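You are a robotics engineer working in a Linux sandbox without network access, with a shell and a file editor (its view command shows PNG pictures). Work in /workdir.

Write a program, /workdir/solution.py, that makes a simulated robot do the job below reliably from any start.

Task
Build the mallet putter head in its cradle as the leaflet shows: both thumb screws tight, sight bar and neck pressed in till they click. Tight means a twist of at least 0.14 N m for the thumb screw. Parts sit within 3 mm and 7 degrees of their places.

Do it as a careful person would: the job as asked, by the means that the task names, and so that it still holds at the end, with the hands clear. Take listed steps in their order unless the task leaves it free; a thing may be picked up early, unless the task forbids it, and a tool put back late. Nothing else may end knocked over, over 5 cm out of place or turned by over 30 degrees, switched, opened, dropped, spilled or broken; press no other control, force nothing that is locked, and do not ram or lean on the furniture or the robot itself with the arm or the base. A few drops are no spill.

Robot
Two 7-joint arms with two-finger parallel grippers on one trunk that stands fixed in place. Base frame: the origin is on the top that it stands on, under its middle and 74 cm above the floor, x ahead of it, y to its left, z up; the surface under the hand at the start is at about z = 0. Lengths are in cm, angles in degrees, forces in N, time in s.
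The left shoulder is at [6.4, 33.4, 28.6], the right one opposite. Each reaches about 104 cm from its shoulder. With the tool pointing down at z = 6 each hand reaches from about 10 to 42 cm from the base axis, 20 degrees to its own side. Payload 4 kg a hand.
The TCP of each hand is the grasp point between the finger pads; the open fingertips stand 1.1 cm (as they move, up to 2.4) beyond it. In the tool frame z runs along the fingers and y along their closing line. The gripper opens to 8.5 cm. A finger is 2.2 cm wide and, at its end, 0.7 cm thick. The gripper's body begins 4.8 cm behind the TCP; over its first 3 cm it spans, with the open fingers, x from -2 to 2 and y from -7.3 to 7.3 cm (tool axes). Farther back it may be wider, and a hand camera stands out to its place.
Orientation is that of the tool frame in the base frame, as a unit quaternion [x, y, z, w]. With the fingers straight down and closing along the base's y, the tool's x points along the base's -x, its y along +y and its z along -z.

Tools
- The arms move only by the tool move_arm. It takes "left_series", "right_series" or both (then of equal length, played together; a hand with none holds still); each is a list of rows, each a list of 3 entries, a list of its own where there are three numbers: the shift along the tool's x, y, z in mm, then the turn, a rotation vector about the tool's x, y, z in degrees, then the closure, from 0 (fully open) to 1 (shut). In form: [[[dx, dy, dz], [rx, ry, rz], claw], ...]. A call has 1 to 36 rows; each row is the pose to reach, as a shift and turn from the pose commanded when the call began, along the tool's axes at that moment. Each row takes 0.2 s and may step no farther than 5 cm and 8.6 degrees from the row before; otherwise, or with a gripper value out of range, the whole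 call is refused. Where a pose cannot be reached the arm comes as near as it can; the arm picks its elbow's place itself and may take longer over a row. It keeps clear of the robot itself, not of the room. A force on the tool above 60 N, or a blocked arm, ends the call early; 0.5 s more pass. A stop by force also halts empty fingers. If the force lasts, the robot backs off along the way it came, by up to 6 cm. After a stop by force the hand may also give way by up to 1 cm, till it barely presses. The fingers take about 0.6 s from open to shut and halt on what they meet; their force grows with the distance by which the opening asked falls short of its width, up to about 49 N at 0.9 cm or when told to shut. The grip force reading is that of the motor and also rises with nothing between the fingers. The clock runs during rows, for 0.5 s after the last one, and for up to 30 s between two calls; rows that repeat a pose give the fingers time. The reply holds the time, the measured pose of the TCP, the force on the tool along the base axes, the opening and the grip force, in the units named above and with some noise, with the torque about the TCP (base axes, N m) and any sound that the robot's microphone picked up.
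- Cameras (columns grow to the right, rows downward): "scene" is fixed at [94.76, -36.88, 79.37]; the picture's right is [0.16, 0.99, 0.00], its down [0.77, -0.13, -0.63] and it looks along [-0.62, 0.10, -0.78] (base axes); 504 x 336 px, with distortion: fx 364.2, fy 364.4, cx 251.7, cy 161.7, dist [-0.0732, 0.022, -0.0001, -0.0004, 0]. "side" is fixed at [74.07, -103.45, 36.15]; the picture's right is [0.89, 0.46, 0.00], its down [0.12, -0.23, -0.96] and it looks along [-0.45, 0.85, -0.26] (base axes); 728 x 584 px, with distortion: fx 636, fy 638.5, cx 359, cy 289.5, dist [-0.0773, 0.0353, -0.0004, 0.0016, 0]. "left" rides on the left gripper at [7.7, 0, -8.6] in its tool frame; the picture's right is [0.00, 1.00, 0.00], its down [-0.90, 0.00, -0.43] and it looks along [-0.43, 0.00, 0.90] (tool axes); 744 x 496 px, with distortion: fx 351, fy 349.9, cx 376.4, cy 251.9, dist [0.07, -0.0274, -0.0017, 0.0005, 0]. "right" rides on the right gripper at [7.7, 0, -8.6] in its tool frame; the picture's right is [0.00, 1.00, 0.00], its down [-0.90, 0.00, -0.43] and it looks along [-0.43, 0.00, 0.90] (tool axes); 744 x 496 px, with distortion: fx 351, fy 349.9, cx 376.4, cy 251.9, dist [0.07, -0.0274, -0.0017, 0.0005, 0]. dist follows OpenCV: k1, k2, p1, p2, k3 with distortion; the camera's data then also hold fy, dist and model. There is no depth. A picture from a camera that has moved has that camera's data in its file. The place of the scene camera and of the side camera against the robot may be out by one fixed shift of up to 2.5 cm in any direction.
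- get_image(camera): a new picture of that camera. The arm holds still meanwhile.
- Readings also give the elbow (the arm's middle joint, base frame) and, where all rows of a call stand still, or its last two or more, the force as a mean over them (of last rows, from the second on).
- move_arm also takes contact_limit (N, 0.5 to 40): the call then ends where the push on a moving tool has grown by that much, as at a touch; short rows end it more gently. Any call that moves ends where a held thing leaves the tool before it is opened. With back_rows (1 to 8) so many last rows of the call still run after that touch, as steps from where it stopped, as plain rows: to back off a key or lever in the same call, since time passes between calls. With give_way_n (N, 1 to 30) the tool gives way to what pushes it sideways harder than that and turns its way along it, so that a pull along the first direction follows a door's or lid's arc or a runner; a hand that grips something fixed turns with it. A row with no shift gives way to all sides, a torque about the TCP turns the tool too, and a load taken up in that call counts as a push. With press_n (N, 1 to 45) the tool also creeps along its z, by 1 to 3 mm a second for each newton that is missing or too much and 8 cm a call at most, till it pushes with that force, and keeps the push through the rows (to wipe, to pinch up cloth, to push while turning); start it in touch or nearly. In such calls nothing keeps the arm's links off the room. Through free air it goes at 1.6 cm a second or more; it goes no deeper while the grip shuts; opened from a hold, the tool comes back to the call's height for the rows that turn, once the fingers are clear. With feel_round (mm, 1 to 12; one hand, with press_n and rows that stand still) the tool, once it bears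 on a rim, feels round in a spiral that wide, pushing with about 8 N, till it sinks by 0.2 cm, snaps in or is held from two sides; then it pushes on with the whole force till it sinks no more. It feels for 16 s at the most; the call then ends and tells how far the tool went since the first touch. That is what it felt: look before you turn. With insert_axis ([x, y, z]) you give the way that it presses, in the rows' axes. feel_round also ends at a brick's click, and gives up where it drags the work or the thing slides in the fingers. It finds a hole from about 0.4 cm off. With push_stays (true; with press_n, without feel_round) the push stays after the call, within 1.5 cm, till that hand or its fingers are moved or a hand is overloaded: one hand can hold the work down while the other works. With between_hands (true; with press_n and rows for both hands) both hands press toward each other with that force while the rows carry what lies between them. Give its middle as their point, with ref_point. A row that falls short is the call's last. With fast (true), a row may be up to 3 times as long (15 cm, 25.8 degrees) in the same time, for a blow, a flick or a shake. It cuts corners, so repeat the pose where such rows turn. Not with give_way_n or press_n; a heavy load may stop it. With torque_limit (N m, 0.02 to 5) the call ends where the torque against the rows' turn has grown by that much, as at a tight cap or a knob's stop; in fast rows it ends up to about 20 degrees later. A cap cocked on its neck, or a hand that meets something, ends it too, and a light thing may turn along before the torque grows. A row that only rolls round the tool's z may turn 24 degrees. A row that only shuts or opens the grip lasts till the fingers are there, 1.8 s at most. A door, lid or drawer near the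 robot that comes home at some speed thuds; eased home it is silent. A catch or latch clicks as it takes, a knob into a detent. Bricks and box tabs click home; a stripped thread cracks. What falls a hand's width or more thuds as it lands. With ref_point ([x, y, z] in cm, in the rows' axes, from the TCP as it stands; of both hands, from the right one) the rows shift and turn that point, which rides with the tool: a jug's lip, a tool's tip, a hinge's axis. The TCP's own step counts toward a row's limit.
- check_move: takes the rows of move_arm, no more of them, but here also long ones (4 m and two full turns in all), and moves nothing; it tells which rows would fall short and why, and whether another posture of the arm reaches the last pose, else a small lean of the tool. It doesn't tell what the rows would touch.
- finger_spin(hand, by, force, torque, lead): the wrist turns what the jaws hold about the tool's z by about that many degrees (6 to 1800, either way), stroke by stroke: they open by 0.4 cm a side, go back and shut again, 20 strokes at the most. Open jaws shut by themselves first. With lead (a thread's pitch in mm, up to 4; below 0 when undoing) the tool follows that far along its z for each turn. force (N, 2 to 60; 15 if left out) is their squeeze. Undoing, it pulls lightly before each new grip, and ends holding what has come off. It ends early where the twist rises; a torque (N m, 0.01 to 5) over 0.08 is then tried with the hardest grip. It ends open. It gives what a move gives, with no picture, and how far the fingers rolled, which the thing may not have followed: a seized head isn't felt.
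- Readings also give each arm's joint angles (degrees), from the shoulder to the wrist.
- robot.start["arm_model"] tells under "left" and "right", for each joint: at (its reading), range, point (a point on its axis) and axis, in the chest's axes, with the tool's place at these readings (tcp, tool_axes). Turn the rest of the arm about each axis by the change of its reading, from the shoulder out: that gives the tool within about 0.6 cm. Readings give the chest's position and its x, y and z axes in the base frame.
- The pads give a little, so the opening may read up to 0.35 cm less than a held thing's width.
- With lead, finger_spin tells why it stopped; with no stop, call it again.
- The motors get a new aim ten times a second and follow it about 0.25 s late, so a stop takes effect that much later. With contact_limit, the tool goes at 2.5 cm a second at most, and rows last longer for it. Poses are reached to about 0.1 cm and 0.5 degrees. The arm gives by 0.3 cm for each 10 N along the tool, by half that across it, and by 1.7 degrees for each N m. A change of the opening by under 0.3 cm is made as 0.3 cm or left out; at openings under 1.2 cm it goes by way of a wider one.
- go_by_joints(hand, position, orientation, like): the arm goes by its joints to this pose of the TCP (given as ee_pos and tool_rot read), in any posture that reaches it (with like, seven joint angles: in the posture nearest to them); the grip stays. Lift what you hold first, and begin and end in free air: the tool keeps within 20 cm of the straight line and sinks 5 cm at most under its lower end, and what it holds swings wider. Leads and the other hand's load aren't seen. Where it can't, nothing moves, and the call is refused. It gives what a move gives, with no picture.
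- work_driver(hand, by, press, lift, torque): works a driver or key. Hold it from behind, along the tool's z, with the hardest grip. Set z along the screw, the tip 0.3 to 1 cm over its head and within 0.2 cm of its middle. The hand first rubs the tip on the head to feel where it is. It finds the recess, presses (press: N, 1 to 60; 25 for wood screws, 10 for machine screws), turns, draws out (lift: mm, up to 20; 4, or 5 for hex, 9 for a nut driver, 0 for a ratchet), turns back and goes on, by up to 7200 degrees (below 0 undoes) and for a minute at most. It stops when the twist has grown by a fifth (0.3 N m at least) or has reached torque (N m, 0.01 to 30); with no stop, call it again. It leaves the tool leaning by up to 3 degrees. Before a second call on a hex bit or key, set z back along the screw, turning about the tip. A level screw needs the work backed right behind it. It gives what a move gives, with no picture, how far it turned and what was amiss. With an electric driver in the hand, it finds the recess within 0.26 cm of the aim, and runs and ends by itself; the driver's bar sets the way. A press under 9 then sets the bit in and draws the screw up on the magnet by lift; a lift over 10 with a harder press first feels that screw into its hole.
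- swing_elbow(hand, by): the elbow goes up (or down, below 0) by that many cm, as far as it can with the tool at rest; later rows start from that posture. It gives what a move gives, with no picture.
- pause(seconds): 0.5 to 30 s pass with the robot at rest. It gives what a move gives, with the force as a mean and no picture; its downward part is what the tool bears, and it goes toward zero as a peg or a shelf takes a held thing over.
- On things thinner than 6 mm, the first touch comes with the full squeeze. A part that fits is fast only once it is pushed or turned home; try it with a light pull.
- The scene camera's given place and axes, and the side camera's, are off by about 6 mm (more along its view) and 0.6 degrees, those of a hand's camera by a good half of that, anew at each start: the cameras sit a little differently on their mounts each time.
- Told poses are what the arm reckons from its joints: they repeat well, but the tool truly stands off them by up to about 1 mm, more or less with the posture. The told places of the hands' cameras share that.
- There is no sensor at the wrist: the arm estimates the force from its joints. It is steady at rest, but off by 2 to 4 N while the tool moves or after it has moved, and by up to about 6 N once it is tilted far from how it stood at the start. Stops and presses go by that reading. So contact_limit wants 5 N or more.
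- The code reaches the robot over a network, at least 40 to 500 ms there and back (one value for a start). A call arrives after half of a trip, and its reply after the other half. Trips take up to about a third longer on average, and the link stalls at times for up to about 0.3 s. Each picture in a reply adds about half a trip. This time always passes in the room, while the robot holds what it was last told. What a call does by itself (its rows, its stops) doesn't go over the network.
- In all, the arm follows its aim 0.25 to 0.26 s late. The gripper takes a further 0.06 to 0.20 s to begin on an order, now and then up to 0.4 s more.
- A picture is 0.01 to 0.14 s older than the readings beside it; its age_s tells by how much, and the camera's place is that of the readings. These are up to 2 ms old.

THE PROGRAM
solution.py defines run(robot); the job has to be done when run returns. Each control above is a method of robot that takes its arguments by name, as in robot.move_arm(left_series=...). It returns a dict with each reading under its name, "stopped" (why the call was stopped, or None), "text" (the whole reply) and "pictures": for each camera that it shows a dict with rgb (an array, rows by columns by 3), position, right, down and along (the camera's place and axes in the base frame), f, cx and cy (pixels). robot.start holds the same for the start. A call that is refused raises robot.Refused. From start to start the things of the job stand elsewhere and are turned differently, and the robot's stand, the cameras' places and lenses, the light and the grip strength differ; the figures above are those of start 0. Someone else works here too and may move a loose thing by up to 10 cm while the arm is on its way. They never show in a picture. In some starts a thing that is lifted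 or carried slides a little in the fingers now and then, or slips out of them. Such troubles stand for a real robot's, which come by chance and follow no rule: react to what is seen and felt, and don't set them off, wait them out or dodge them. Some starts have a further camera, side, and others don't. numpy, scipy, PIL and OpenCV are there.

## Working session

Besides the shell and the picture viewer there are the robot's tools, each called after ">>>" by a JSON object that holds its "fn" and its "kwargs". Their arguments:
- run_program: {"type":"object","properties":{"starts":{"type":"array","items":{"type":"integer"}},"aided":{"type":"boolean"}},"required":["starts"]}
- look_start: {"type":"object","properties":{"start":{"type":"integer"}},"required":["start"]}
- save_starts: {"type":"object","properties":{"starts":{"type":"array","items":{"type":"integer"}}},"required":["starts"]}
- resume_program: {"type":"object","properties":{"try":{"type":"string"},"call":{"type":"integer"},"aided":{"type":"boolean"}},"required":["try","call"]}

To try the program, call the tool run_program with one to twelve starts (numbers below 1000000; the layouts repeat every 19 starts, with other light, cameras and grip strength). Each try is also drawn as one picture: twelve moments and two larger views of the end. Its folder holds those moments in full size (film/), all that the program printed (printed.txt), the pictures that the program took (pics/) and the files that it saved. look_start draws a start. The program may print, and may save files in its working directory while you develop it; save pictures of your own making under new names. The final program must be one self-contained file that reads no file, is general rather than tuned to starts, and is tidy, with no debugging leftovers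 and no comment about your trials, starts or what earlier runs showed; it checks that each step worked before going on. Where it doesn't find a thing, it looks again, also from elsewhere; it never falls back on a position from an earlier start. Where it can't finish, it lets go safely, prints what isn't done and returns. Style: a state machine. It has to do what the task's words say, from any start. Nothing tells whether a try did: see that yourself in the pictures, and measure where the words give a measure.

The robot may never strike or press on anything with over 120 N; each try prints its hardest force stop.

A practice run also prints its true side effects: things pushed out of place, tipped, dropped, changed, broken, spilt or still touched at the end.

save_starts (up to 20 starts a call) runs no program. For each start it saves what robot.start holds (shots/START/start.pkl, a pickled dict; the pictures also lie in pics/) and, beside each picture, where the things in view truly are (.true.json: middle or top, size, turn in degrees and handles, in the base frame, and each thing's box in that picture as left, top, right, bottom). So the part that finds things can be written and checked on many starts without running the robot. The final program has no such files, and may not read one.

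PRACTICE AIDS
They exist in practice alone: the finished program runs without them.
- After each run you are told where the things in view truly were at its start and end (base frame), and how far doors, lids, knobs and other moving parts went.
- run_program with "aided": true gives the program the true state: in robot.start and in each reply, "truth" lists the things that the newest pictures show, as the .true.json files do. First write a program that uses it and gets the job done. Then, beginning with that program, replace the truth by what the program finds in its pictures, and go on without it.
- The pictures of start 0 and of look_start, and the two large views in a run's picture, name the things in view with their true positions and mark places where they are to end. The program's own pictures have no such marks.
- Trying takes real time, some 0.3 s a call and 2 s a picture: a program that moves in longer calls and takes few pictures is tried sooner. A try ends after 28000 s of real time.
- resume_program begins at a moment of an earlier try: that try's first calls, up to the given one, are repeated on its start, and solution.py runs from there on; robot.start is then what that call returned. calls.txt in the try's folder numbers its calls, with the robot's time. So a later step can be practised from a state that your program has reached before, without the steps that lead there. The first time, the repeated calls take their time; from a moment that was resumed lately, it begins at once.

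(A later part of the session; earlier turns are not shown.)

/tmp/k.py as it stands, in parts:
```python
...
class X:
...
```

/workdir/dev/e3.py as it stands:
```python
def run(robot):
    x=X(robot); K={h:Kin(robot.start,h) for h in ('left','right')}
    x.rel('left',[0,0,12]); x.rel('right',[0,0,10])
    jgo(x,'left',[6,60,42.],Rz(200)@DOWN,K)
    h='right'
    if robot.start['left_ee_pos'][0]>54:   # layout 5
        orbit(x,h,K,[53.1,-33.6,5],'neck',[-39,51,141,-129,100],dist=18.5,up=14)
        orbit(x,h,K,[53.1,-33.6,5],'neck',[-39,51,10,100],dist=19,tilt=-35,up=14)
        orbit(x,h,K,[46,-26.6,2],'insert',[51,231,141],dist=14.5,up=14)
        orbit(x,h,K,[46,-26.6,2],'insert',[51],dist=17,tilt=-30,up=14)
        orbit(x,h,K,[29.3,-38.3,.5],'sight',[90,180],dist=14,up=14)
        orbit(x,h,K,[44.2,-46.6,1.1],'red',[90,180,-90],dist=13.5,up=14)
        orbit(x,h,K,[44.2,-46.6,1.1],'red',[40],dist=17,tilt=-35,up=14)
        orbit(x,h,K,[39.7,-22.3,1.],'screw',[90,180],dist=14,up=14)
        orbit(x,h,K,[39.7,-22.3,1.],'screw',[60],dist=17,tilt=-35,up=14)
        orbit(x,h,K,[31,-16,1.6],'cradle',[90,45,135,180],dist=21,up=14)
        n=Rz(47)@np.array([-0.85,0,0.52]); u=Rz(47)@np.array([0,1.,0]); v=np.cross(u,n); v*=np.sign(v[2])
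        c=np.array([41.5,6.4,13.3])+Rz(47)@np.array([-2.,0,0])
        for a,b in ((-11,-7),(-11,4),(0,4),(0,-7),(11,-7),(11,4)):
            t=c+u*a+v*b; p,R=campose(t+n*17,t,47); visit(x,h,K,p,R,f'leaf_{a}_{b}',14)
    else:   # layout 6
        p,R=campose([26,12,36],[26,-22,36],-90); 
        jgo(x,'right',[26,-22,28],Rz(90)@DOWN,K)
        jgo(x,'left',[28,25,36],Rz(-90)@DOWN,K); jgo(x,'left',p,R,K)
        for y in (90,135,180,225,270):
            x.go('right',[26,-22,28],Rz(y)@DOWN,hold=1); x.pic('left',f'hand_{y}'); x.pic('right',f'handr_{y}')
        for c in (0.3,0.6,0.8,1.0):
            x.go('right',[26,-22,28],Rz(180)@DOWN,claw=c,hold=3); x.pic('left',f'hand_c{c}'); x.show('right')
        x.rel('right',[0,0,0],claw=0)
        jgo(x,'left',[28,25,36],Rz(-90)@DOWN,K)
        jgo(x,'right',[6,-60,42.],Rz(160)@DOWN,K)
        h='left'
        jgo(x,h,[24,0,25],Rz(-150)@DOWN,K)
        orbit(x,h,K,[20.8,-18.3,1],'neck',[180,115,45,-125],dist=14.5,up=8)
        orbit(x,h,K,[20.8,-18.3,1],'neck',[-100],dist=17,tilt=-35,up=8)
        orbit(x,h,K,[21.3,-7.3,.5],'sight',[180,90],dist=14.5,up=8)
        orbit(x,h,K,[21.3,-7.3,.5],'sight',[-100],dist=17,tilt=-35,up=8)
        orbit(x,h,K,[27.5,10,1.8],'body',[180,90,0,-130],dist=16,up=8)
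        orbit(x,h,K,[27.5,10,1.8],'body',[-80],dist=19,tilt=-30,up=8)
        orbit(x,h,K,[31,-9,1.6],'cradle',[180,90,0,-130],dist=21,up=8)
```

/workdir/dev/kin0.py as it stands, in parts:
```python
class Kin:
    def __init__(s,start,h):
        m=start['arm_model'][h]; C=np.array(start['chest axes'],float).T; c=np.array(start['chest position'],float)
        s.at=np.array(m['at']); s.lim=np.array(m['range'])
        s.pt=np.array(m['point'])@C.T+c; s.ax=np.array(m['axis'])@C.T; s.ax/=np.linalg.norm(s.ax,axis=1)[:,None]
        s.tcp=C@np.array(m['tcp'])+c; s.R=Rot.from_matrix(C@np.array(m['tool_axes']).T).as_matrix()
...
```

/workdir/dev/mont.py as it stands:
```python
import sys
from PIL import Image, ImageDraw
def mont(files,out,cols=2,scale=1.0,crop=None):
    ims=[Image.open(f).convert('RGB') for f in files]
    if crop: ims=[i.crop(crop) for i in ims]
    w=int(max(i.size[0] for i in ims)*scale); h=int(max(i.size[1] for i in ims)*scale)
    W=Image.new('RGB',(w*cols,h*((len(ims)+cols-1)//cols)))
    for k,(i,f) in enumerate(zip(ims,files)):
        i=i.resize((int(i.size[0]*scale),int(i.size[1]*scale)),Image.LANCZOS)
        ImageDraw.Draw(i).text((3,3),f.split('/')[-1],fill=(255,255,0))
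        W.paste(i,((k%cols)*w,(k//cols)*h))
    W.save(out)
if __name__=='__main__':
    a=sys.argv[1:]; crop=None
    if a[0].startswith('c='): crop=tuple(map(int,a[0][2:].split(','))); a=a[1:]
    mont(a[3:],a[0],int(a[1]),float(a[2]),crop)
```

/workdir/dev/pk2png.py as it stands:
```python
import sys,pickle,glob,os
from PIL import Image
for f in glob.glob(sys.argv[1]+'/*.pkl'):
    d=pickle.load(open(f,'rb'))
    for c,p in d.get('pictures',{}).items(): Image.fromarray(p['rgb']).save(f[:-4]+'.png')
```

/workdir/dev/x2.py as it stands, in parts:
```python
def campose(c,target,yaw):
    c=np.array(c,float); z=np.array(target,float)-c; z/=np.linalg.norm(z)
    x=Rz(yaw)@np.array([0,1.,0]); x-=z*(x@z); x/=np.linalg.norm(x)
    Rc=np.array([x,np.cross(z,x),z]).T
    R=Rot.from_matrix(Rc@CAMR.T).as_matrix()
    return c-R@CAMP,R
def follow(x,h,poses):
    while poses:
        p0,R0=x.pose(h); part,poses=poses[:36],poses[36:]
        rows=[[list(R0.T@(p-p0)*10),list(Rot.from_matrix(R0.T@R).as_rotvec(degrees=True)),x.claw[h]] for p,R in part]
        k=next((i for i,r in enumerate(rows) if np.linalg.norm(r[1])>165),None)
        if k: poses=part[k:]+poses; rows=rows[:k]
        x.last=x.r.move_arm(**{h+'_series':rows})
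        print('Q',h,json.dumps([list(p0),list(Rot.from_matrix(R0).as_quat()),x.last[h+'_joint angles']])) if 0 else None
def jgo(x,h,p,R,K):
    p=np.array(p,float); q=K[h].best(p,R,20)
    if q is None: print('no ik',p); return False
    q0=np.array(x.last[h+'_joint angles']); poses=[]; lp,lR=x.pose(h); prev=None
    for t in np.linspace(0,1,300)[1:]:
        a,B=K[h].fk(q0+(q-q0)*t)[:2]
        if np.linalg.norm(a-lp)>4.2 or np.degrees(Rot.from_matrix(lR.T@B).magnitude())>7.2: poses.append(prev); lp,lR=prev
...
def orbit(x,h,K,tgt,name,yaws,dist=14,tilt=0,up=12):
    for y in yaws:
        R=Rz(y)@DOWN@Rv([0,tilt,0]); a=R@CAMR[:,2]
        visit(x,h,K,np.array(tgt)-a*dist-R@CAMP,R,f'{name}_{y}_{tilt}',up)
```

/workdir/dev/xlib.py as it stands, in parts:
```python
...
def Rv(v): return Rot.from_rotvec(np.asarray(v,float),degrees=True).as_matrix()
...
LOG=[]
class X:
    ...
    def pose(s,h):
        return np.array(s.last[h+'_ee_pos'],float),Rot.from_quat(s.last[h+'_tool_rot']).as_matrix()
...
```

View /workdir/tmp/a.png

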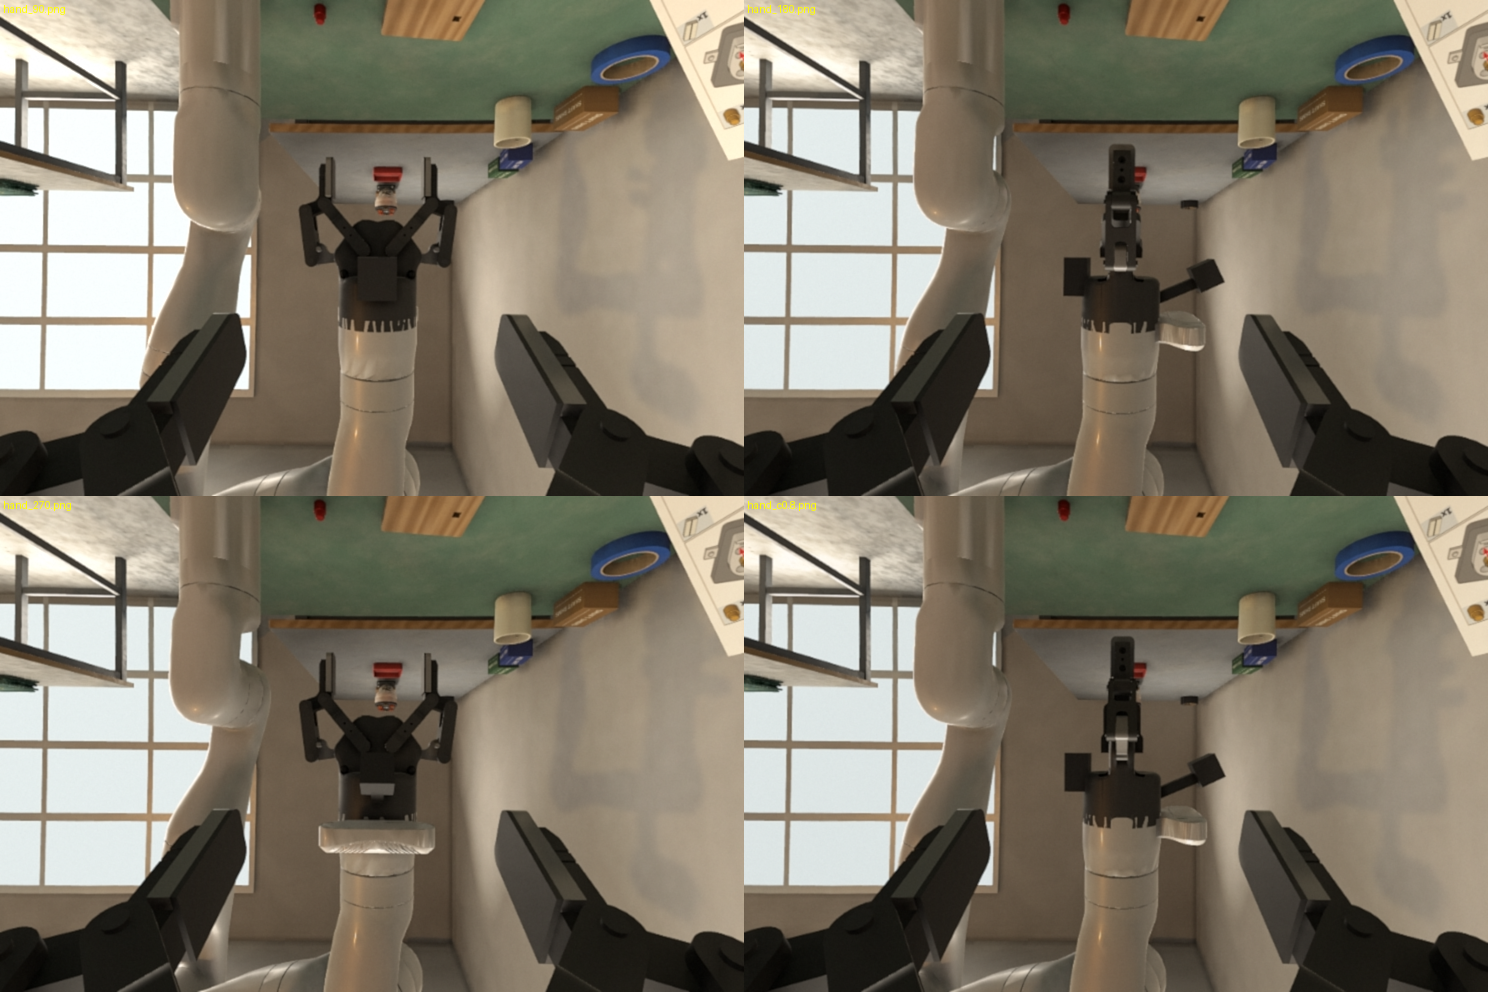

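View /workdir/tmp/b.png

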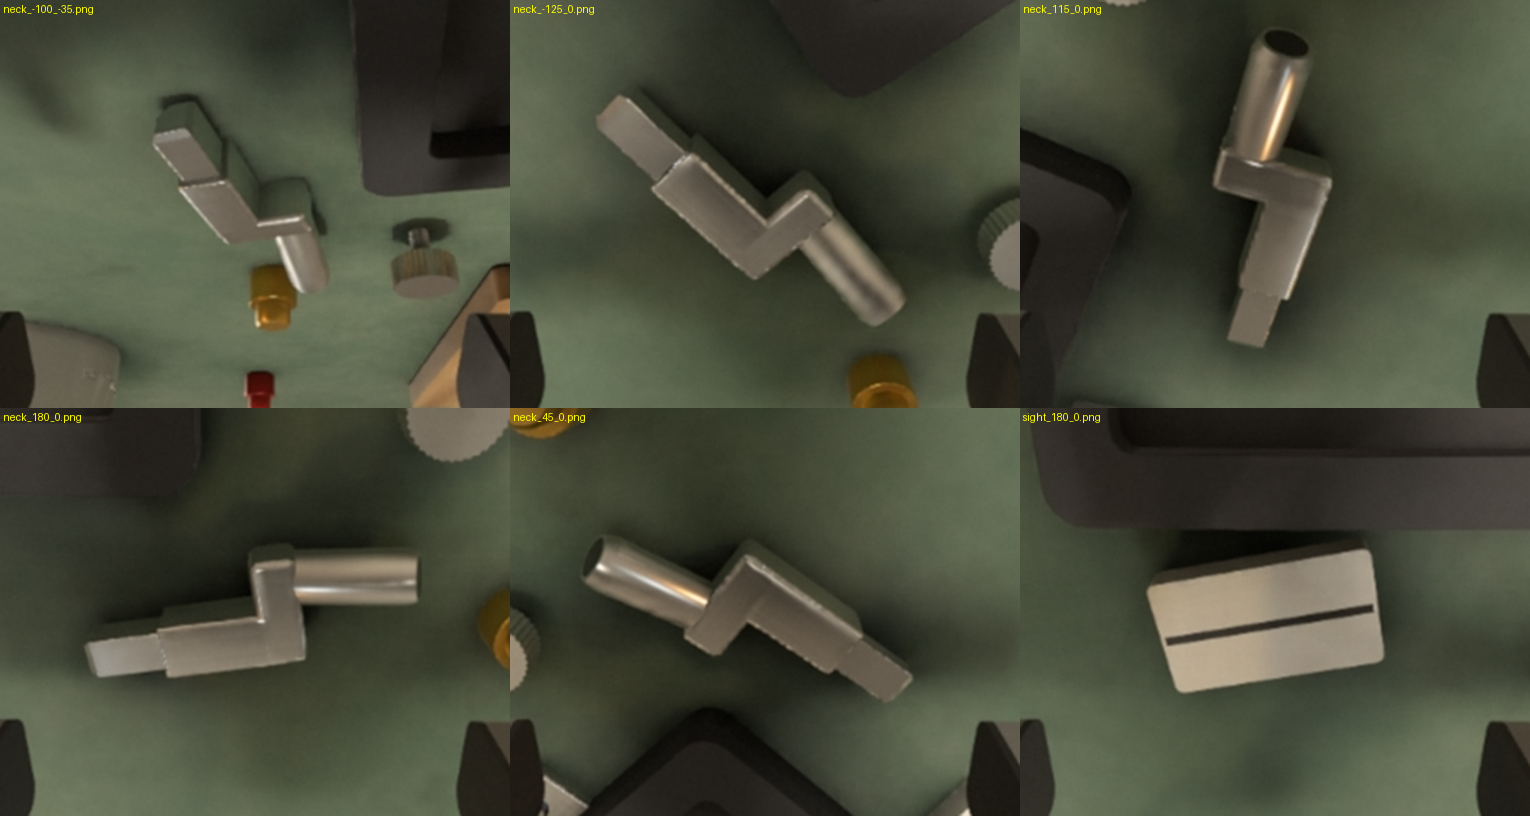

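```bash
cd /workdir; python3 - <<'EOF'
s=open('dev/x2.py').read()
a=s.index('def follow'); b=s.index('def jgo')
s=s[:a]+'''def follow(x,h,poses):
    while poses:
        p0,R0=x.pose(h); rows=[]; lp,lR=p0,R0; q0=x.last[h+'_joint angles']
        while poses and len(rows)<30:
            p,R=poses[0]; rv=Rot.from_matrix(lR.T@R).as_rotvec(degrees=True)
            f=min(1,4.6/max(1e-6,np.linalg.norm(p-lp)),7.8/max(1e-6,np.linalg.norm(rv)))
            p,R=lp+(p-lp)*f,lR@Rv(rv*f); v=Rot.from_matrix(R0.T@R).as_rotvec(degrees=True)
            if np.linalg.norm(v)>150: break
            if f==1: poses=poses[1:]
            rows.append([list(R0.T@(p-p0)*10),list(v),x.claw[h]]); lp,lR=p,R
        t0=x.last['time']; x.last=x.r.move_arm(**{h+'_series':rows})
        LOG.append((h,q0,p0,R0,rows,x.last[h+'_joint angles'],x.last['time']-t0,x.last['text']))
        pickle.dump(LOG,open('log.pk','wb'))
'''+s[b:]
open('dev/x2.py','w').write(s)
s=open('dev/e3.py').read()
a=s.index("        p,R=campose([26,12"); b=s.index("        jgo(x,'right',[6,-60")
s=s[:a]+s[b:]
s=s.replace("        orbit(x,h,K,[20.8,-18.3,1],'neck',[180,115,45,-125],dist=14.5,up=8)\n        orbit(x,h,K,[20.8,-18.3,1],'neck',[-100],dist=17,tilt=-35,up=8)\n","")
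s=s.replace("        orbit(x,h,K,[21.3,-7.3,.5],'sight',[180,90],dist=14.5,up=8)\n","")
s=s.replace("    h='right'\n","""    h='right'
    for rows in ([[[0,0,50],[0,0,0],0]],[[[250,0,100],[0,0,0],0]],[[[0,0,0],[0,0,170],0],[[0,0,0],[0,0,-170],0]]):
        r=robot.check_move(right_series=rows); print({k:v for k,v in r.items() if k!='truth'})
""")
open('dev/e3.py','w').write(s)
EOF
cat dev/xlib.py dev/kin0.py dev/x2.py dev/e3.py > solution.py
```

```text
(no output)
```

>>> {"fn": "run_program", "kwargs": {"starts": [5,6]}}

```text
start 5: the program ran to its end; ended at 250 s after 141 calls; force stops 0; side effects: none; picture: runs/007_start5/film.png
truly, at the start (base frame, cm): mallet body middle [17.1, -4.3, 1.3], turned 57.0 degrees; face insert middle [46.0, -26.6, 1.3], turned -39.0 degrees; brass weight middle [53.6, -21.4, 1.1], turned 22.0 degrees; brass weight middle [55.6, -26.5, 1.1], turned -95.0 degrees; red weight middle [44.2, -46.6, 1.1], turned 21.0 degrees; red weight middle [42.6, -14.6, 1.1], turned 121.0 degrees; crown plate middle [0.4, 19.1, 1.2], turned 0.0 degrees; thumb screw middle [30.0, -1.7, 1.0], turned 70.0 degrees; thumb screw middle [39.7, -22.3, 1.0], turned 130.0 degrees; sight bar middle [29.3, -38.3, 0.5], turned -157.0 degrees; putter neck middle [53.1, -33.6, 4.3], turned -39.0 degrees; leaflet middle [41.5, 6.4, 13.3], turned -43.0 degrees; parts block middle [47.4, -32.9, 0.7], turned -39.0 degrees; masking tape middle [87.0, -16.3, 1.3], turned -45.0 degrees
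truly, at the end (base frame, cm): mallet body middle [17.1, -4.3, 1.3], turned 57.0 degrees; face insert middle [46.0, -26.6, 1.3], turned -39.0 degrees; brass weight middle [53.6, -21.4, 1.1], turned 22.0 degrees; brass weight middle [55.6, -26.5, 1.1], turned -95.0 degrees; red weight middle [44.2, -46.6, 1.1], turned 21.0 degrees; red weight middle [42.6, -14.6, 1.1], turned 121.0 degrees; crown plate middle [0.4, 19.1, 1.2], turned 0.0 degrees; thumb screw middle [30.0, -1.7, 1.0], turned 70.0 degrees; thumb screw middle [39.7, -22.3, 1.0], turned 130.0 degrees; sight bar middle [29.3, -38.3, 0.5], turned -157.0 degrees; putter neck middle [53.1, -33.6, 4.3], turned -39.0 degrees; leaflet middle [41.5, 6.4, 13.3], turned -43.0 degrees; crown rest middle [6.5, 16.4, 0.5], turned -83.0 degrees; ferrules carton middle [26.2, 47.4, 2.8], turned -48.0 degrees
.   47. -140.] got [  42.   32.   47.  108.  -29.   52. -111.] err [-0.11 -0.07 -0.15] None
  jgo want q [  8.  24.   1. 111.  -1.  45.  44.] got [  6.  24.  -2. 111.   1.  45.  43.] err [ 0.01 -0.01  0.04] None
  jgo want q [  7.  24.  -5. 110.   3.  45. -52.] got [ 27.  25.  22. 111. -12.  47. -37.] err [ 0.    0.03 -0.03] None
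  jgo want q [-15.  20.   1. 131. -62.  32. -58.] got [  3.  20.  24. 132. -68.  39. -52.] err [ 0.02 -0.05 -0.12] None
no ik sight_90_0
no ik sight_180_0
  jgo want q [-16.  24.   1. 110.  -1.  46. -72.] got [  7.  27.  34. 110. -20.  48. -53.] err [ 0.09  0.01 -0.07] None
  jgo want q [-21.  23.   0. 112.  -0.  45.  21.] got [-12.  24.  11. 112.  -6.  46.  27.] err [ 0.03  0.05 -0.03] None
  jgo want q [-21.  26.   1. 107.  -1.  47. 113.] got [-32.  27. -13. 107.   8.  47. 104.] err [ 0.   -0.03 -0.17] None
  jgo want q [-50.  26.   2. 122. 126. -47. 135.] got [-53.  26.  -2. 122. 128. -46. 133.] err [-0.02  0.02  0.01] None
  jgo want q [  20.   20.    0.  117.   -0.   43. -110.] got [ 39.  21.  25. 118. -13.  44. -96.] err [-0.07 -0.08 -0.04] None
  jgo want q [ 20.  18.   2. 121.  -1.  41. -17.] got [ 20.  18.   2. 120.  -1.  42. -17.] err [ 0.08  0.   -0.09] None
no ik screw_60_-35
  jgo want q [  31.   14.   -1.  128.    0.   39. -122.] got [  48.   14.   20.  128.   -7.   39. -114.] err [-0.09 -0.04  0.05] None
  jgo want q [  66.   15.   40.  130.  -15.   40. -151.] got [  58.   14.   29.  129.  -10.   39. -157.] err [-0.05 -0.02 -0.07] None
  jgo want q [ 35.  15.   4. 126.  -2.  39. -74.] got [ 40.  15.  10. 126.  -3.  39. -73.] err [ 0.03  0.   -0.01] None
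  jgo want q [ 35.  15.   3. 125.  -1.  40. -31.] got [ 32.  16.  -1. 124.   0.  40. -33.] err [-0.05  0.02 -0.03] None
  jgo want q [ 28.  21.   2. 132.  71. -12. 127.] got [ 42.  21.  19. 133.  78. -19. 118.] err [-0.   -0.    0.06] None
  jgo want q [  31.   15.    2.  116.  -31.   19. -136.] got [  68.   19.   49.  118.  -59.   31. -110.] err [-0.   -0.07 -0.05] None
  jgo want q [ 31.  15. -22. 118.  25.  16. 155.] got [ 22.  16. -32. 118.  35.  19. 146.] err [0.06 0.04 0.02] None
  jgo want q [  58.   19.   11.  136. -158.    8.  -23.] got [   0.   39.  -69.  134.  -76.  -39. -100.] err [ 0.04 -0.02 -0.03] None
  jgo want q [  68.   21.   -2.  131.  -76.  -14. -124.] got [  24.   41.  -68.  130.  -82.  -52. -112.] err [-0.14 -0.02  0.  ] None
  jgo want q [ 68.  16.   2. 115.  30.  20. 135.] got [ 49.  17. -22. 115.  46.  25. 120.] err [-0.11 -0.02  0.03] None

start 6: the program ran to its end; ended at 101 s after 48 calls; force stops 0; side effects: none; picture: runs/007_start6/film.png
truly, at the start (base frame, cm): mallet body middle [27.5, 10.0, 1.3], turned -168.0 degrees; face insert middle [38.3, -31.2, 1.3], turned -97.0 degrees; brass weight middle [29.3, -8.2, 1.9], turned 24.0 degrees; brass weight middle [20.3, -25.0, 1.1], turned 6.0 degrees; red weight middle [17.1, -40.2, 1.1], turned 177.0 degrees; red weight middle [42.2, -12.5, 1.1], turned 53.0 degrees; crown plate middle [23.6, 38.1, 0.4], turned -27.0 degrees; thumb screw middle [25.6, -22.3, 1.0], turned -10.0 degrees; thumb screw middle [39.6, -1.5, 1.0], turned 166.0 degrees; sight bar middle [21.3, -7.3, 0.5], turned -169.0 degrees; putter neck middle [20.8, -18.3, 1.1], turned -25.0 degrees; leaflet middle [57.6, -2.6, 13.3], turned -98.0 degrees; parts block middle [33.7, -35.7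, 0.7], turned -97.0 degrees; crown rest middle [32.9, 24.5, 0.5], turned -90.0 degrees; masking tape middle [70.0, -53.0, 1.3], turned -90.0 degrees
truly, at the end (base frame, cm): mallet body middle [27.5, 10.0, 1.3], turned -168.0 degrees; face insert middle [38.3, -31.2, 1.3], turned -97.0 degrees; brass weight middle [29.3, -8.2, 1.9], turned 24.0 degrees; brass weight middle [20.3, -25.0, 1.1], turned 6.0 degrees; red weight middle [17.1, -40.2, 1.1], turned 177.0 degrees; red weight middle [42.2, -12.5, 1.1], turned 53.0 degrees; crown plate middle [23.6, 38.1, 0.4], turned -27.0 degrees; thumb screw middle [25.6, -22.3, 1.0], turned -10.0 degrees; thumb screw middle [39.6, -1.5, 1.0], turned 166.0 degrees; sight bar middle [21.3, -7.3, 0.5], turned -169.0 degrees; putter neck middle [20.8, -18.3, 1.1], turned -25.0 degrees; leaflet middle [57.6, -2.6, 13.3], turned -98.0 degrees; parts block middle [33.7, -35.7, 0.7], turned -97.0 degrees; crown rest middle [32.9, 24.5, 0.5], turned -90.0 degrees
  jgo want q [-98.  -6.  -7.  91.  -1.  95.  71.] got [-52.  -8.  33.  92.   4.  94.  64.] err [-0.07 -0.05 -0.14] None
{'stopped': None, 'text': 'every row is in reach', 'every row is in reach': '', 'pictures': {}}
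{'stopped': None, 'text': 'every row is in reach', 'every row is in reach': '', 'pictures': {}}
{'stopped': None, 'text': 'right hand would fall short: row 2 (row 2: joint 6, 7 at its end (1 is at the shoulder); short by 0.2 cm and 122.0 degrees; another posture of the arm reaches the last pose)', 'right hand would fall short': 'row 2 (row 2: joint 6, 7 at its end (1 is at the shoulder); short by 0.2 cm and 122.0 degrees; another posture of the arm reaches the last pose)', 'pictures': {}}
  jgo want q [-98.  -6.  -7.  91.  -1.  95.  71.] got [-107.   -6.  -14.   91.   -1.   95.   72.] err [ 0.03  0.04 -0.02] None
  jgo want q [ 63.  13.   2. 103.  -1.  64. -91.] got [  37.   15.  -30.  102.    8.   65. -100.] err [0.31 0.12 0.1 ] None
  jgo want q [  42.   32.   -4.  139. -115.   28.  -13.] got [  3.  52. -62. 138. -51. -19. -71.] err [-0.03  0.08  0.02] None
  jgo want q [ 48.  24.  -0. 130.   0.  26. -48.] got [ 52.  24.   6. 130.  -6.  26. -41.] err [ 0.03 -0.06 -0.2 ] None
  jgo want q [ 48.  24.   3. 130.  -3.  26.  47.] got [ 31.  25. -20. 129.  18.  28.  26.] err [-0.01  0.04 -0.02] None
  jgo want q [ 47.  25.   1. 128.  -1.  28. 135.] got [ 14.  32. -44. 127.  40.  35.  94.] err [0.01 0.   0.01] None
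  jgo want q [ 52.  24.   5. 129.  -4.  27. -94.] got [ 64.  25.  21. 129. -18.  29. -79.] err [-0.01 -0.    0.11] None
no ik body_-80_-30
  jgo want q [ 58.  36.   1.  92.  -0.  52. -57.] got [ 63.  36.   8.  92.  -6.  52. -53.] err [-0.12  0.06 -0.03] None
  jgo want q [60. 37.  1. 91. -1. 52. 31.] got [ 50.  38. -15.  91.  12.  53.  21.] err [0.05 0.01 0.08] None
  jgo want q [ 60.  35.  -0.  95.   0.  50. 119.] got [ 36.  42. -40.  94.  31.  56.  93.] err [-0.04 -0.03  0.04] None
  jgo want q [  54.   35.   -6.   94.    4.   50. -111.] got [ 72.  36.  23.  95. -17.  52. -93.] err [0.02 0.06 0.01] None
```

```bash
cd /workdir; for d in $(ls -d runs/* | tail -2); do python3 dev/pk2png.py $d; echo $d; ls $d/*.pkl | xargs -n1 basename | tr '\n' ' '; cut -c1-700 $d/printed.txt | head -5; done
```

```text
runs/007_start5
cradle_135_0.pkl cradle_180_0.pkl cradle_45_0.pkl cradle_90_0.pkl insert_141_0.pkl insert_231_0.pkl insert_51_-30.pkl insert_51_0.pkl leaf_-11_-7.pkl leaf_-11_4.pkl leaf_0_-7.pkl leaf_0_4.pkl leaf_11_-7.pkl leaf_11_4.pkl neck_-129_0.pkl neck_-39_-35.pkl neck_-39_0.pkl neck_100_-35.pkl neck_100_0.pkl neck_10_-35.pkl neck_141_0.pkl neck_51_-35.pkl neck_51_0.pkl red_-90_0.pkl red_180_0.pkl red_40_-35.pkl red_90_0.pkl screw_180_0.pkl screw_90_0.pkl   jgo want q [-98.  -6.  -7.  91.  -1.  95.  71.] got [ 13.  23.   7.  56.  -4. 101. 117.] err [ 46.41 -36.03   0.34] stopped in row 2 (left hand): the arm was blocked; the commanded pose is now the measured one
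{'stopped': None, 'text': 'every row is in reach', 'every row is in reach': '', 'pictures': {}}
{'stopped': None, 'text': 'every row is in reach', 'every row is in reach': '', 'pictures': {}}
{'stopped': None, 'text': 'right hand would fall short: row 1, 2 (row 1: joint 6, 7 at its end (1 is at the shoulder); short by 0.2 cm and 96.0 degrees; another posture of the arm reaches the last pose)', 'right hand would fall short': 'row 1, 2 (row 1: joint 6, 7 at its end (1 is at the shoulder); short by 0.2 cm and 96.0 degrees; another posture of the arm reaches the last pose)', 'pictures': {}}
  jgo want q [  1.  32.   3.  96.  -2.  52. 144.] got [-13.  34. -20.  96.  14.  53. 129.] err [ 0.07 -0.04  0.05] None
runs/007_start6
body_-130_0.pkl body_0_0.pkl body_180_0.pkl body_90_0.pkl cradle_-130_0.pkl cradle_0_0.pkl cradle_180_0.pkl cradle_90_0.pkl sight_-100_-35.pkl   jgo want q [-98.  -6.  -7.  91.  -1.  95.  71.] got [-52.  -8.  33.  92.   4.  94.  64.] err [-0.07 -0.05 -0.14] None
{'stopped': None, 'text': 'every row is in reach', 'every row is in reach': '', 'pictures': {}}
{'stopped': None, 'text': 'every row is in reach', 'every row is in reach': '', 'pictures': {}}
{'stopped': None, 'text': 'right hand would fall short: row 2 (row 2: joint 6, 7 at its end (1 is at the shoulder); short by 0.2 cm and 122.0 degrees; another posture of the arm reaches the last pose)', 'right hand would fall short': 'row 2 (row 2: joint 6, 7 at its end (1 is at the shoulder); short by 0.2 cm and 122.0 degrees; another posture of the arm reaches the last pose)', 'pictures': {}}
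  jgo want q [-98.  -6.  -7.  91.  -1.  95.  71.] got [-107.   -6.  -14.   91.   -1.   95.   72.] err [ 0.03  0.04 -0.02] None
```

```bash
cd /workdir; d=runs/007_start5; python3 dev/mont.py c=100,20,650,400 tmp/a.png 3 1 $d/leaf_11_4.png $d/leaf_0_4.png $d/leaf_-11_4.png $d/leaf_11_-7.png $d/leaf_0_-7.png $d/leaf_-11_-7.png; python3 -c "
from PIL import Image
Image.open('tmp/a.png').rotate(180).save('tmp/a.png')"; python3 dev/mont.py c=236,130,516,370 tmp/b.png 4 1.35 $d/neck_{-39,51,10,100}_-35.png $d/neck_{-39,51,141,-129}_0.png $d/insert_*.png $d/red_40_-35.png $d/red_90_0.png $d/screw_90_0.png runs/007_start6/sight_-100_-35.png
```

```text
(no output)
```

View /workdir/tmp/a.png

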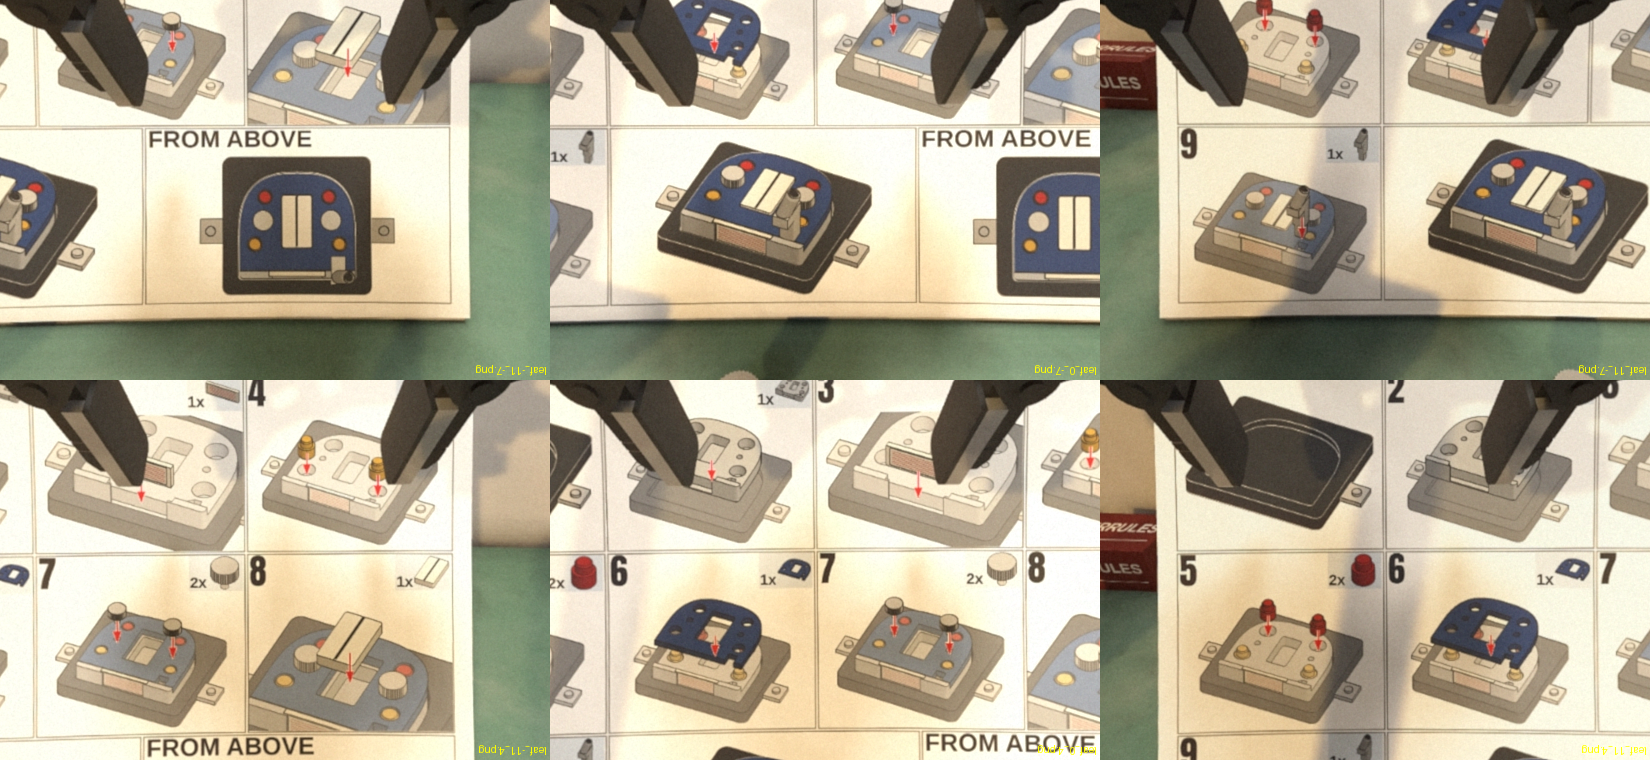

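View /workdir/tmp/b.png

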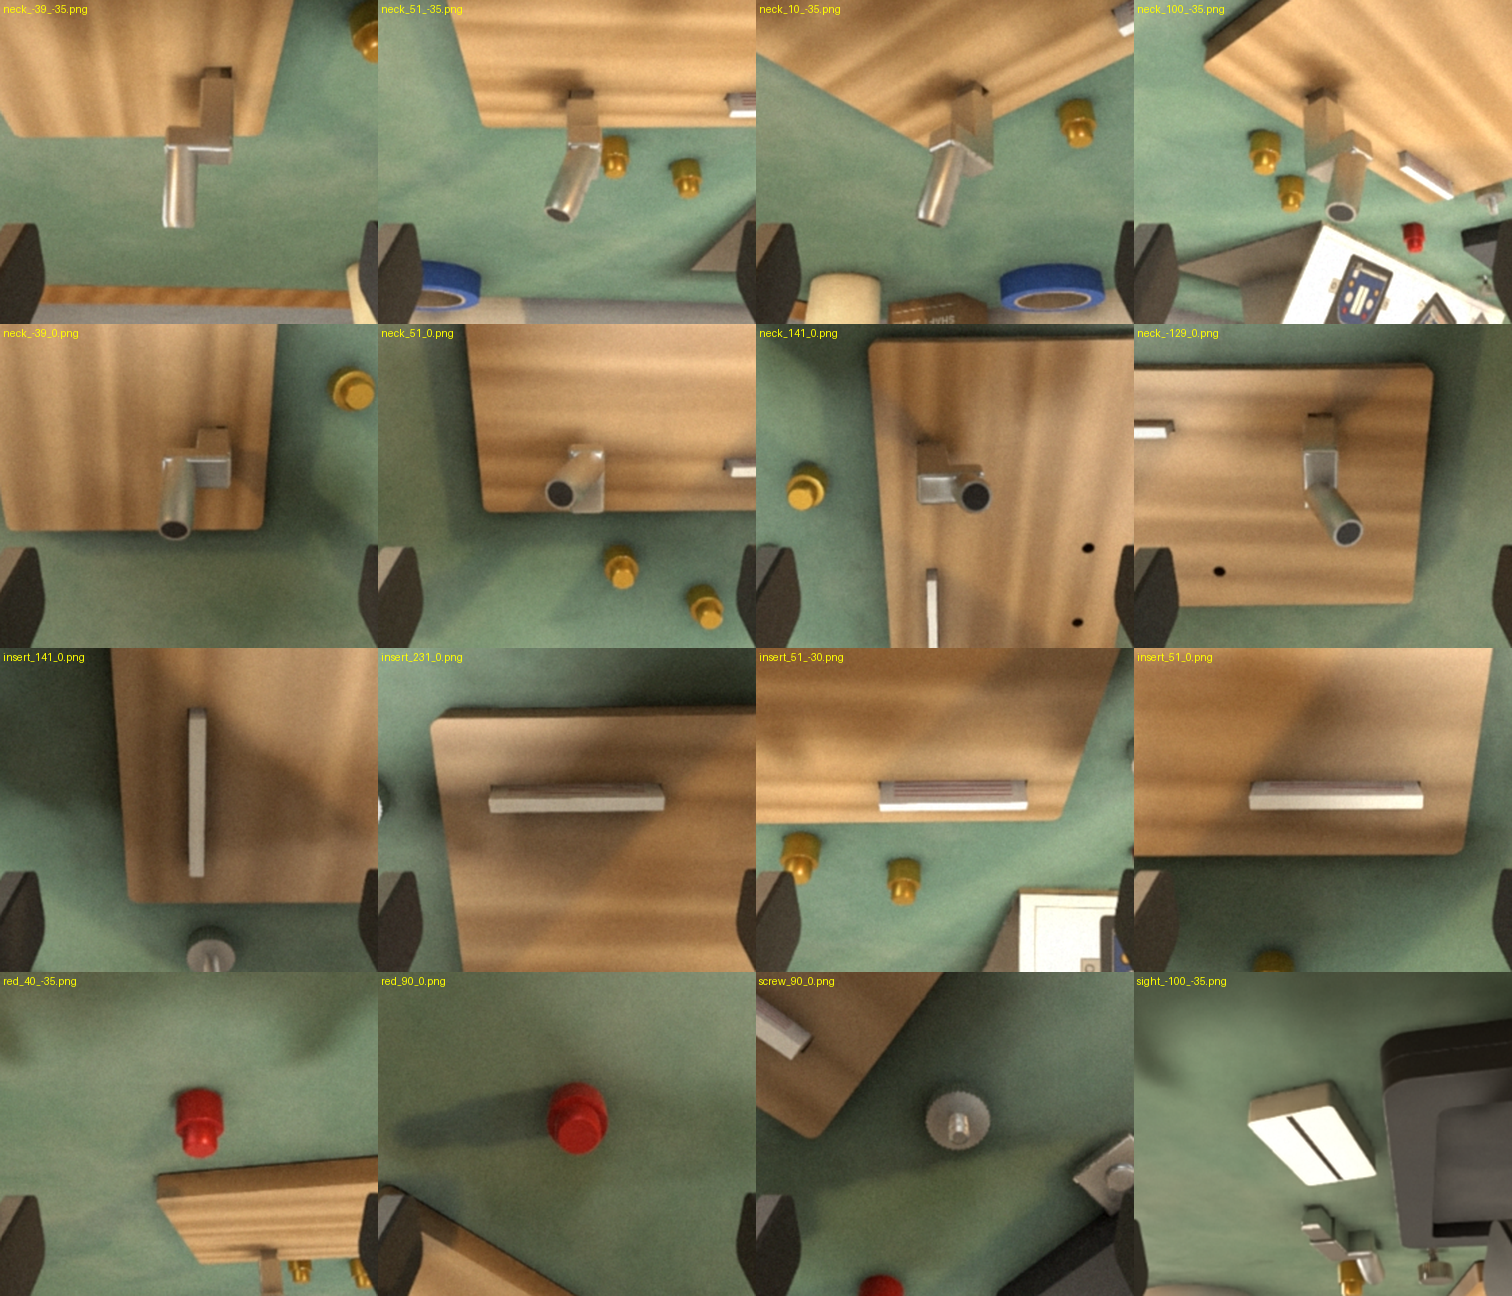

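```bash
cd /workdir
cat > dev/rect.py <<'EOF'
import numpy as np, cv2, pickle
from scipy.spatial.transform import Rotation as Rot
def load(f):
    d=pickle.load(open(f,'rb')); return list(d['pictures'].values())[0]
def proj(p,P):
    R=np.array([p['right'],p['down'],p['along']]); X=(P-p['position'])@R.T
    x,y=X[...,0]/X[...,2],X[...,1]/X[...,2]; r=x*x+y*y; k1,k2,p1,p2,k3=p['dist']
    g=1+k1*r+k2*r*r
    return np.stack([p['cx']+p['f']*(x*g+2*p1*x*y+p2*(r+2*x*x)),p['cy']+p['fy']*(y*g+p1*(r+2*y*y)+2*p2*x*y)],-1)
def rect(p,o,ex,ey,half,s=50,grid=True):
    a=np.arange(-half[0],half[0],1/s); b=np.arange(half[1],-half[1],-1/s)
    P=np.array(o)+a[None,:,None]*np.array(ex)+b[:,None,None]*np.array(ey)
    uv=proj(p,P).astype(np.float32); im=cv2.remap(p['rgb'],uv[...,0],uv[...,1],cv2.INTER_CUBIC)
    if grid:
        g=im.copy()
        for k in range(-int(half[0]),int(half[0])+1):
            x=int((k+half[0])*s); cv2.line(g,(x,0),(x,9999),(255,255,0) if k else (255,0,0),1); cv2.putText(im,str(k),(x+2,12),0,.4,(255,0,255))
        for k in range(-int(half[1]),int(half[1])+1):
            y=int((half[1]-k)*s); cv2.line(g,(0,y),(9999,y),(255,255,0) if k else (255,0,0),1); cv2.putText(im,str(k),(2,y-2),0,.4,(255,0,255))
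        im=cv2.addWeighted(im,.7,g,.3,0)
    return im
def ax(y): a=np.radians(y); return np.array([np.cos(a),np.sin(a),0]),np.array([-np.sin(a),np.cos(a),0])
def save(f,ims,cols):
    h=max(i.shape[0] for i in ims); w=max(i.shape[1] for i in ims)
    W=np.zeros((h*((len(ims)+cols-1)//cols),w*cols,3),np.uint8)
    for k,i in enumerate(ims): W[(k//cols)*h:(k//cols)*h+i.shape[0],(k%cols)*w:(k%cols)*w+i.shape[1]]=i
    cv2.imwrite(f,W[...,::-1])
EOF
python3 - <<'EOF'
import sys; sys.path.insert(0,'dev')
from rect import *
ims=[rect(load('runs/005_start1/body_0_25.pkl'),[30.7,15.5,1.8],*ax(-97),(7,6.5),55),
rect(load('runs/005_start1/crown_0_25.pkl'),[37.8,38.7,.8],*ax(-127),(7,6.5),55),
rect(load('runs/007_start6/body_0_0.pkl'),[27.5,10,1.8],*ax(-168),(7,6.5),55),
rect(load('runs/007_start6/cradle_0_0.pkl'),[31,-9,1.6],*ax(-97),(11,10),35)]
save('tmp/a.png',ims,2)
EOF
```

```text
(no output)
```

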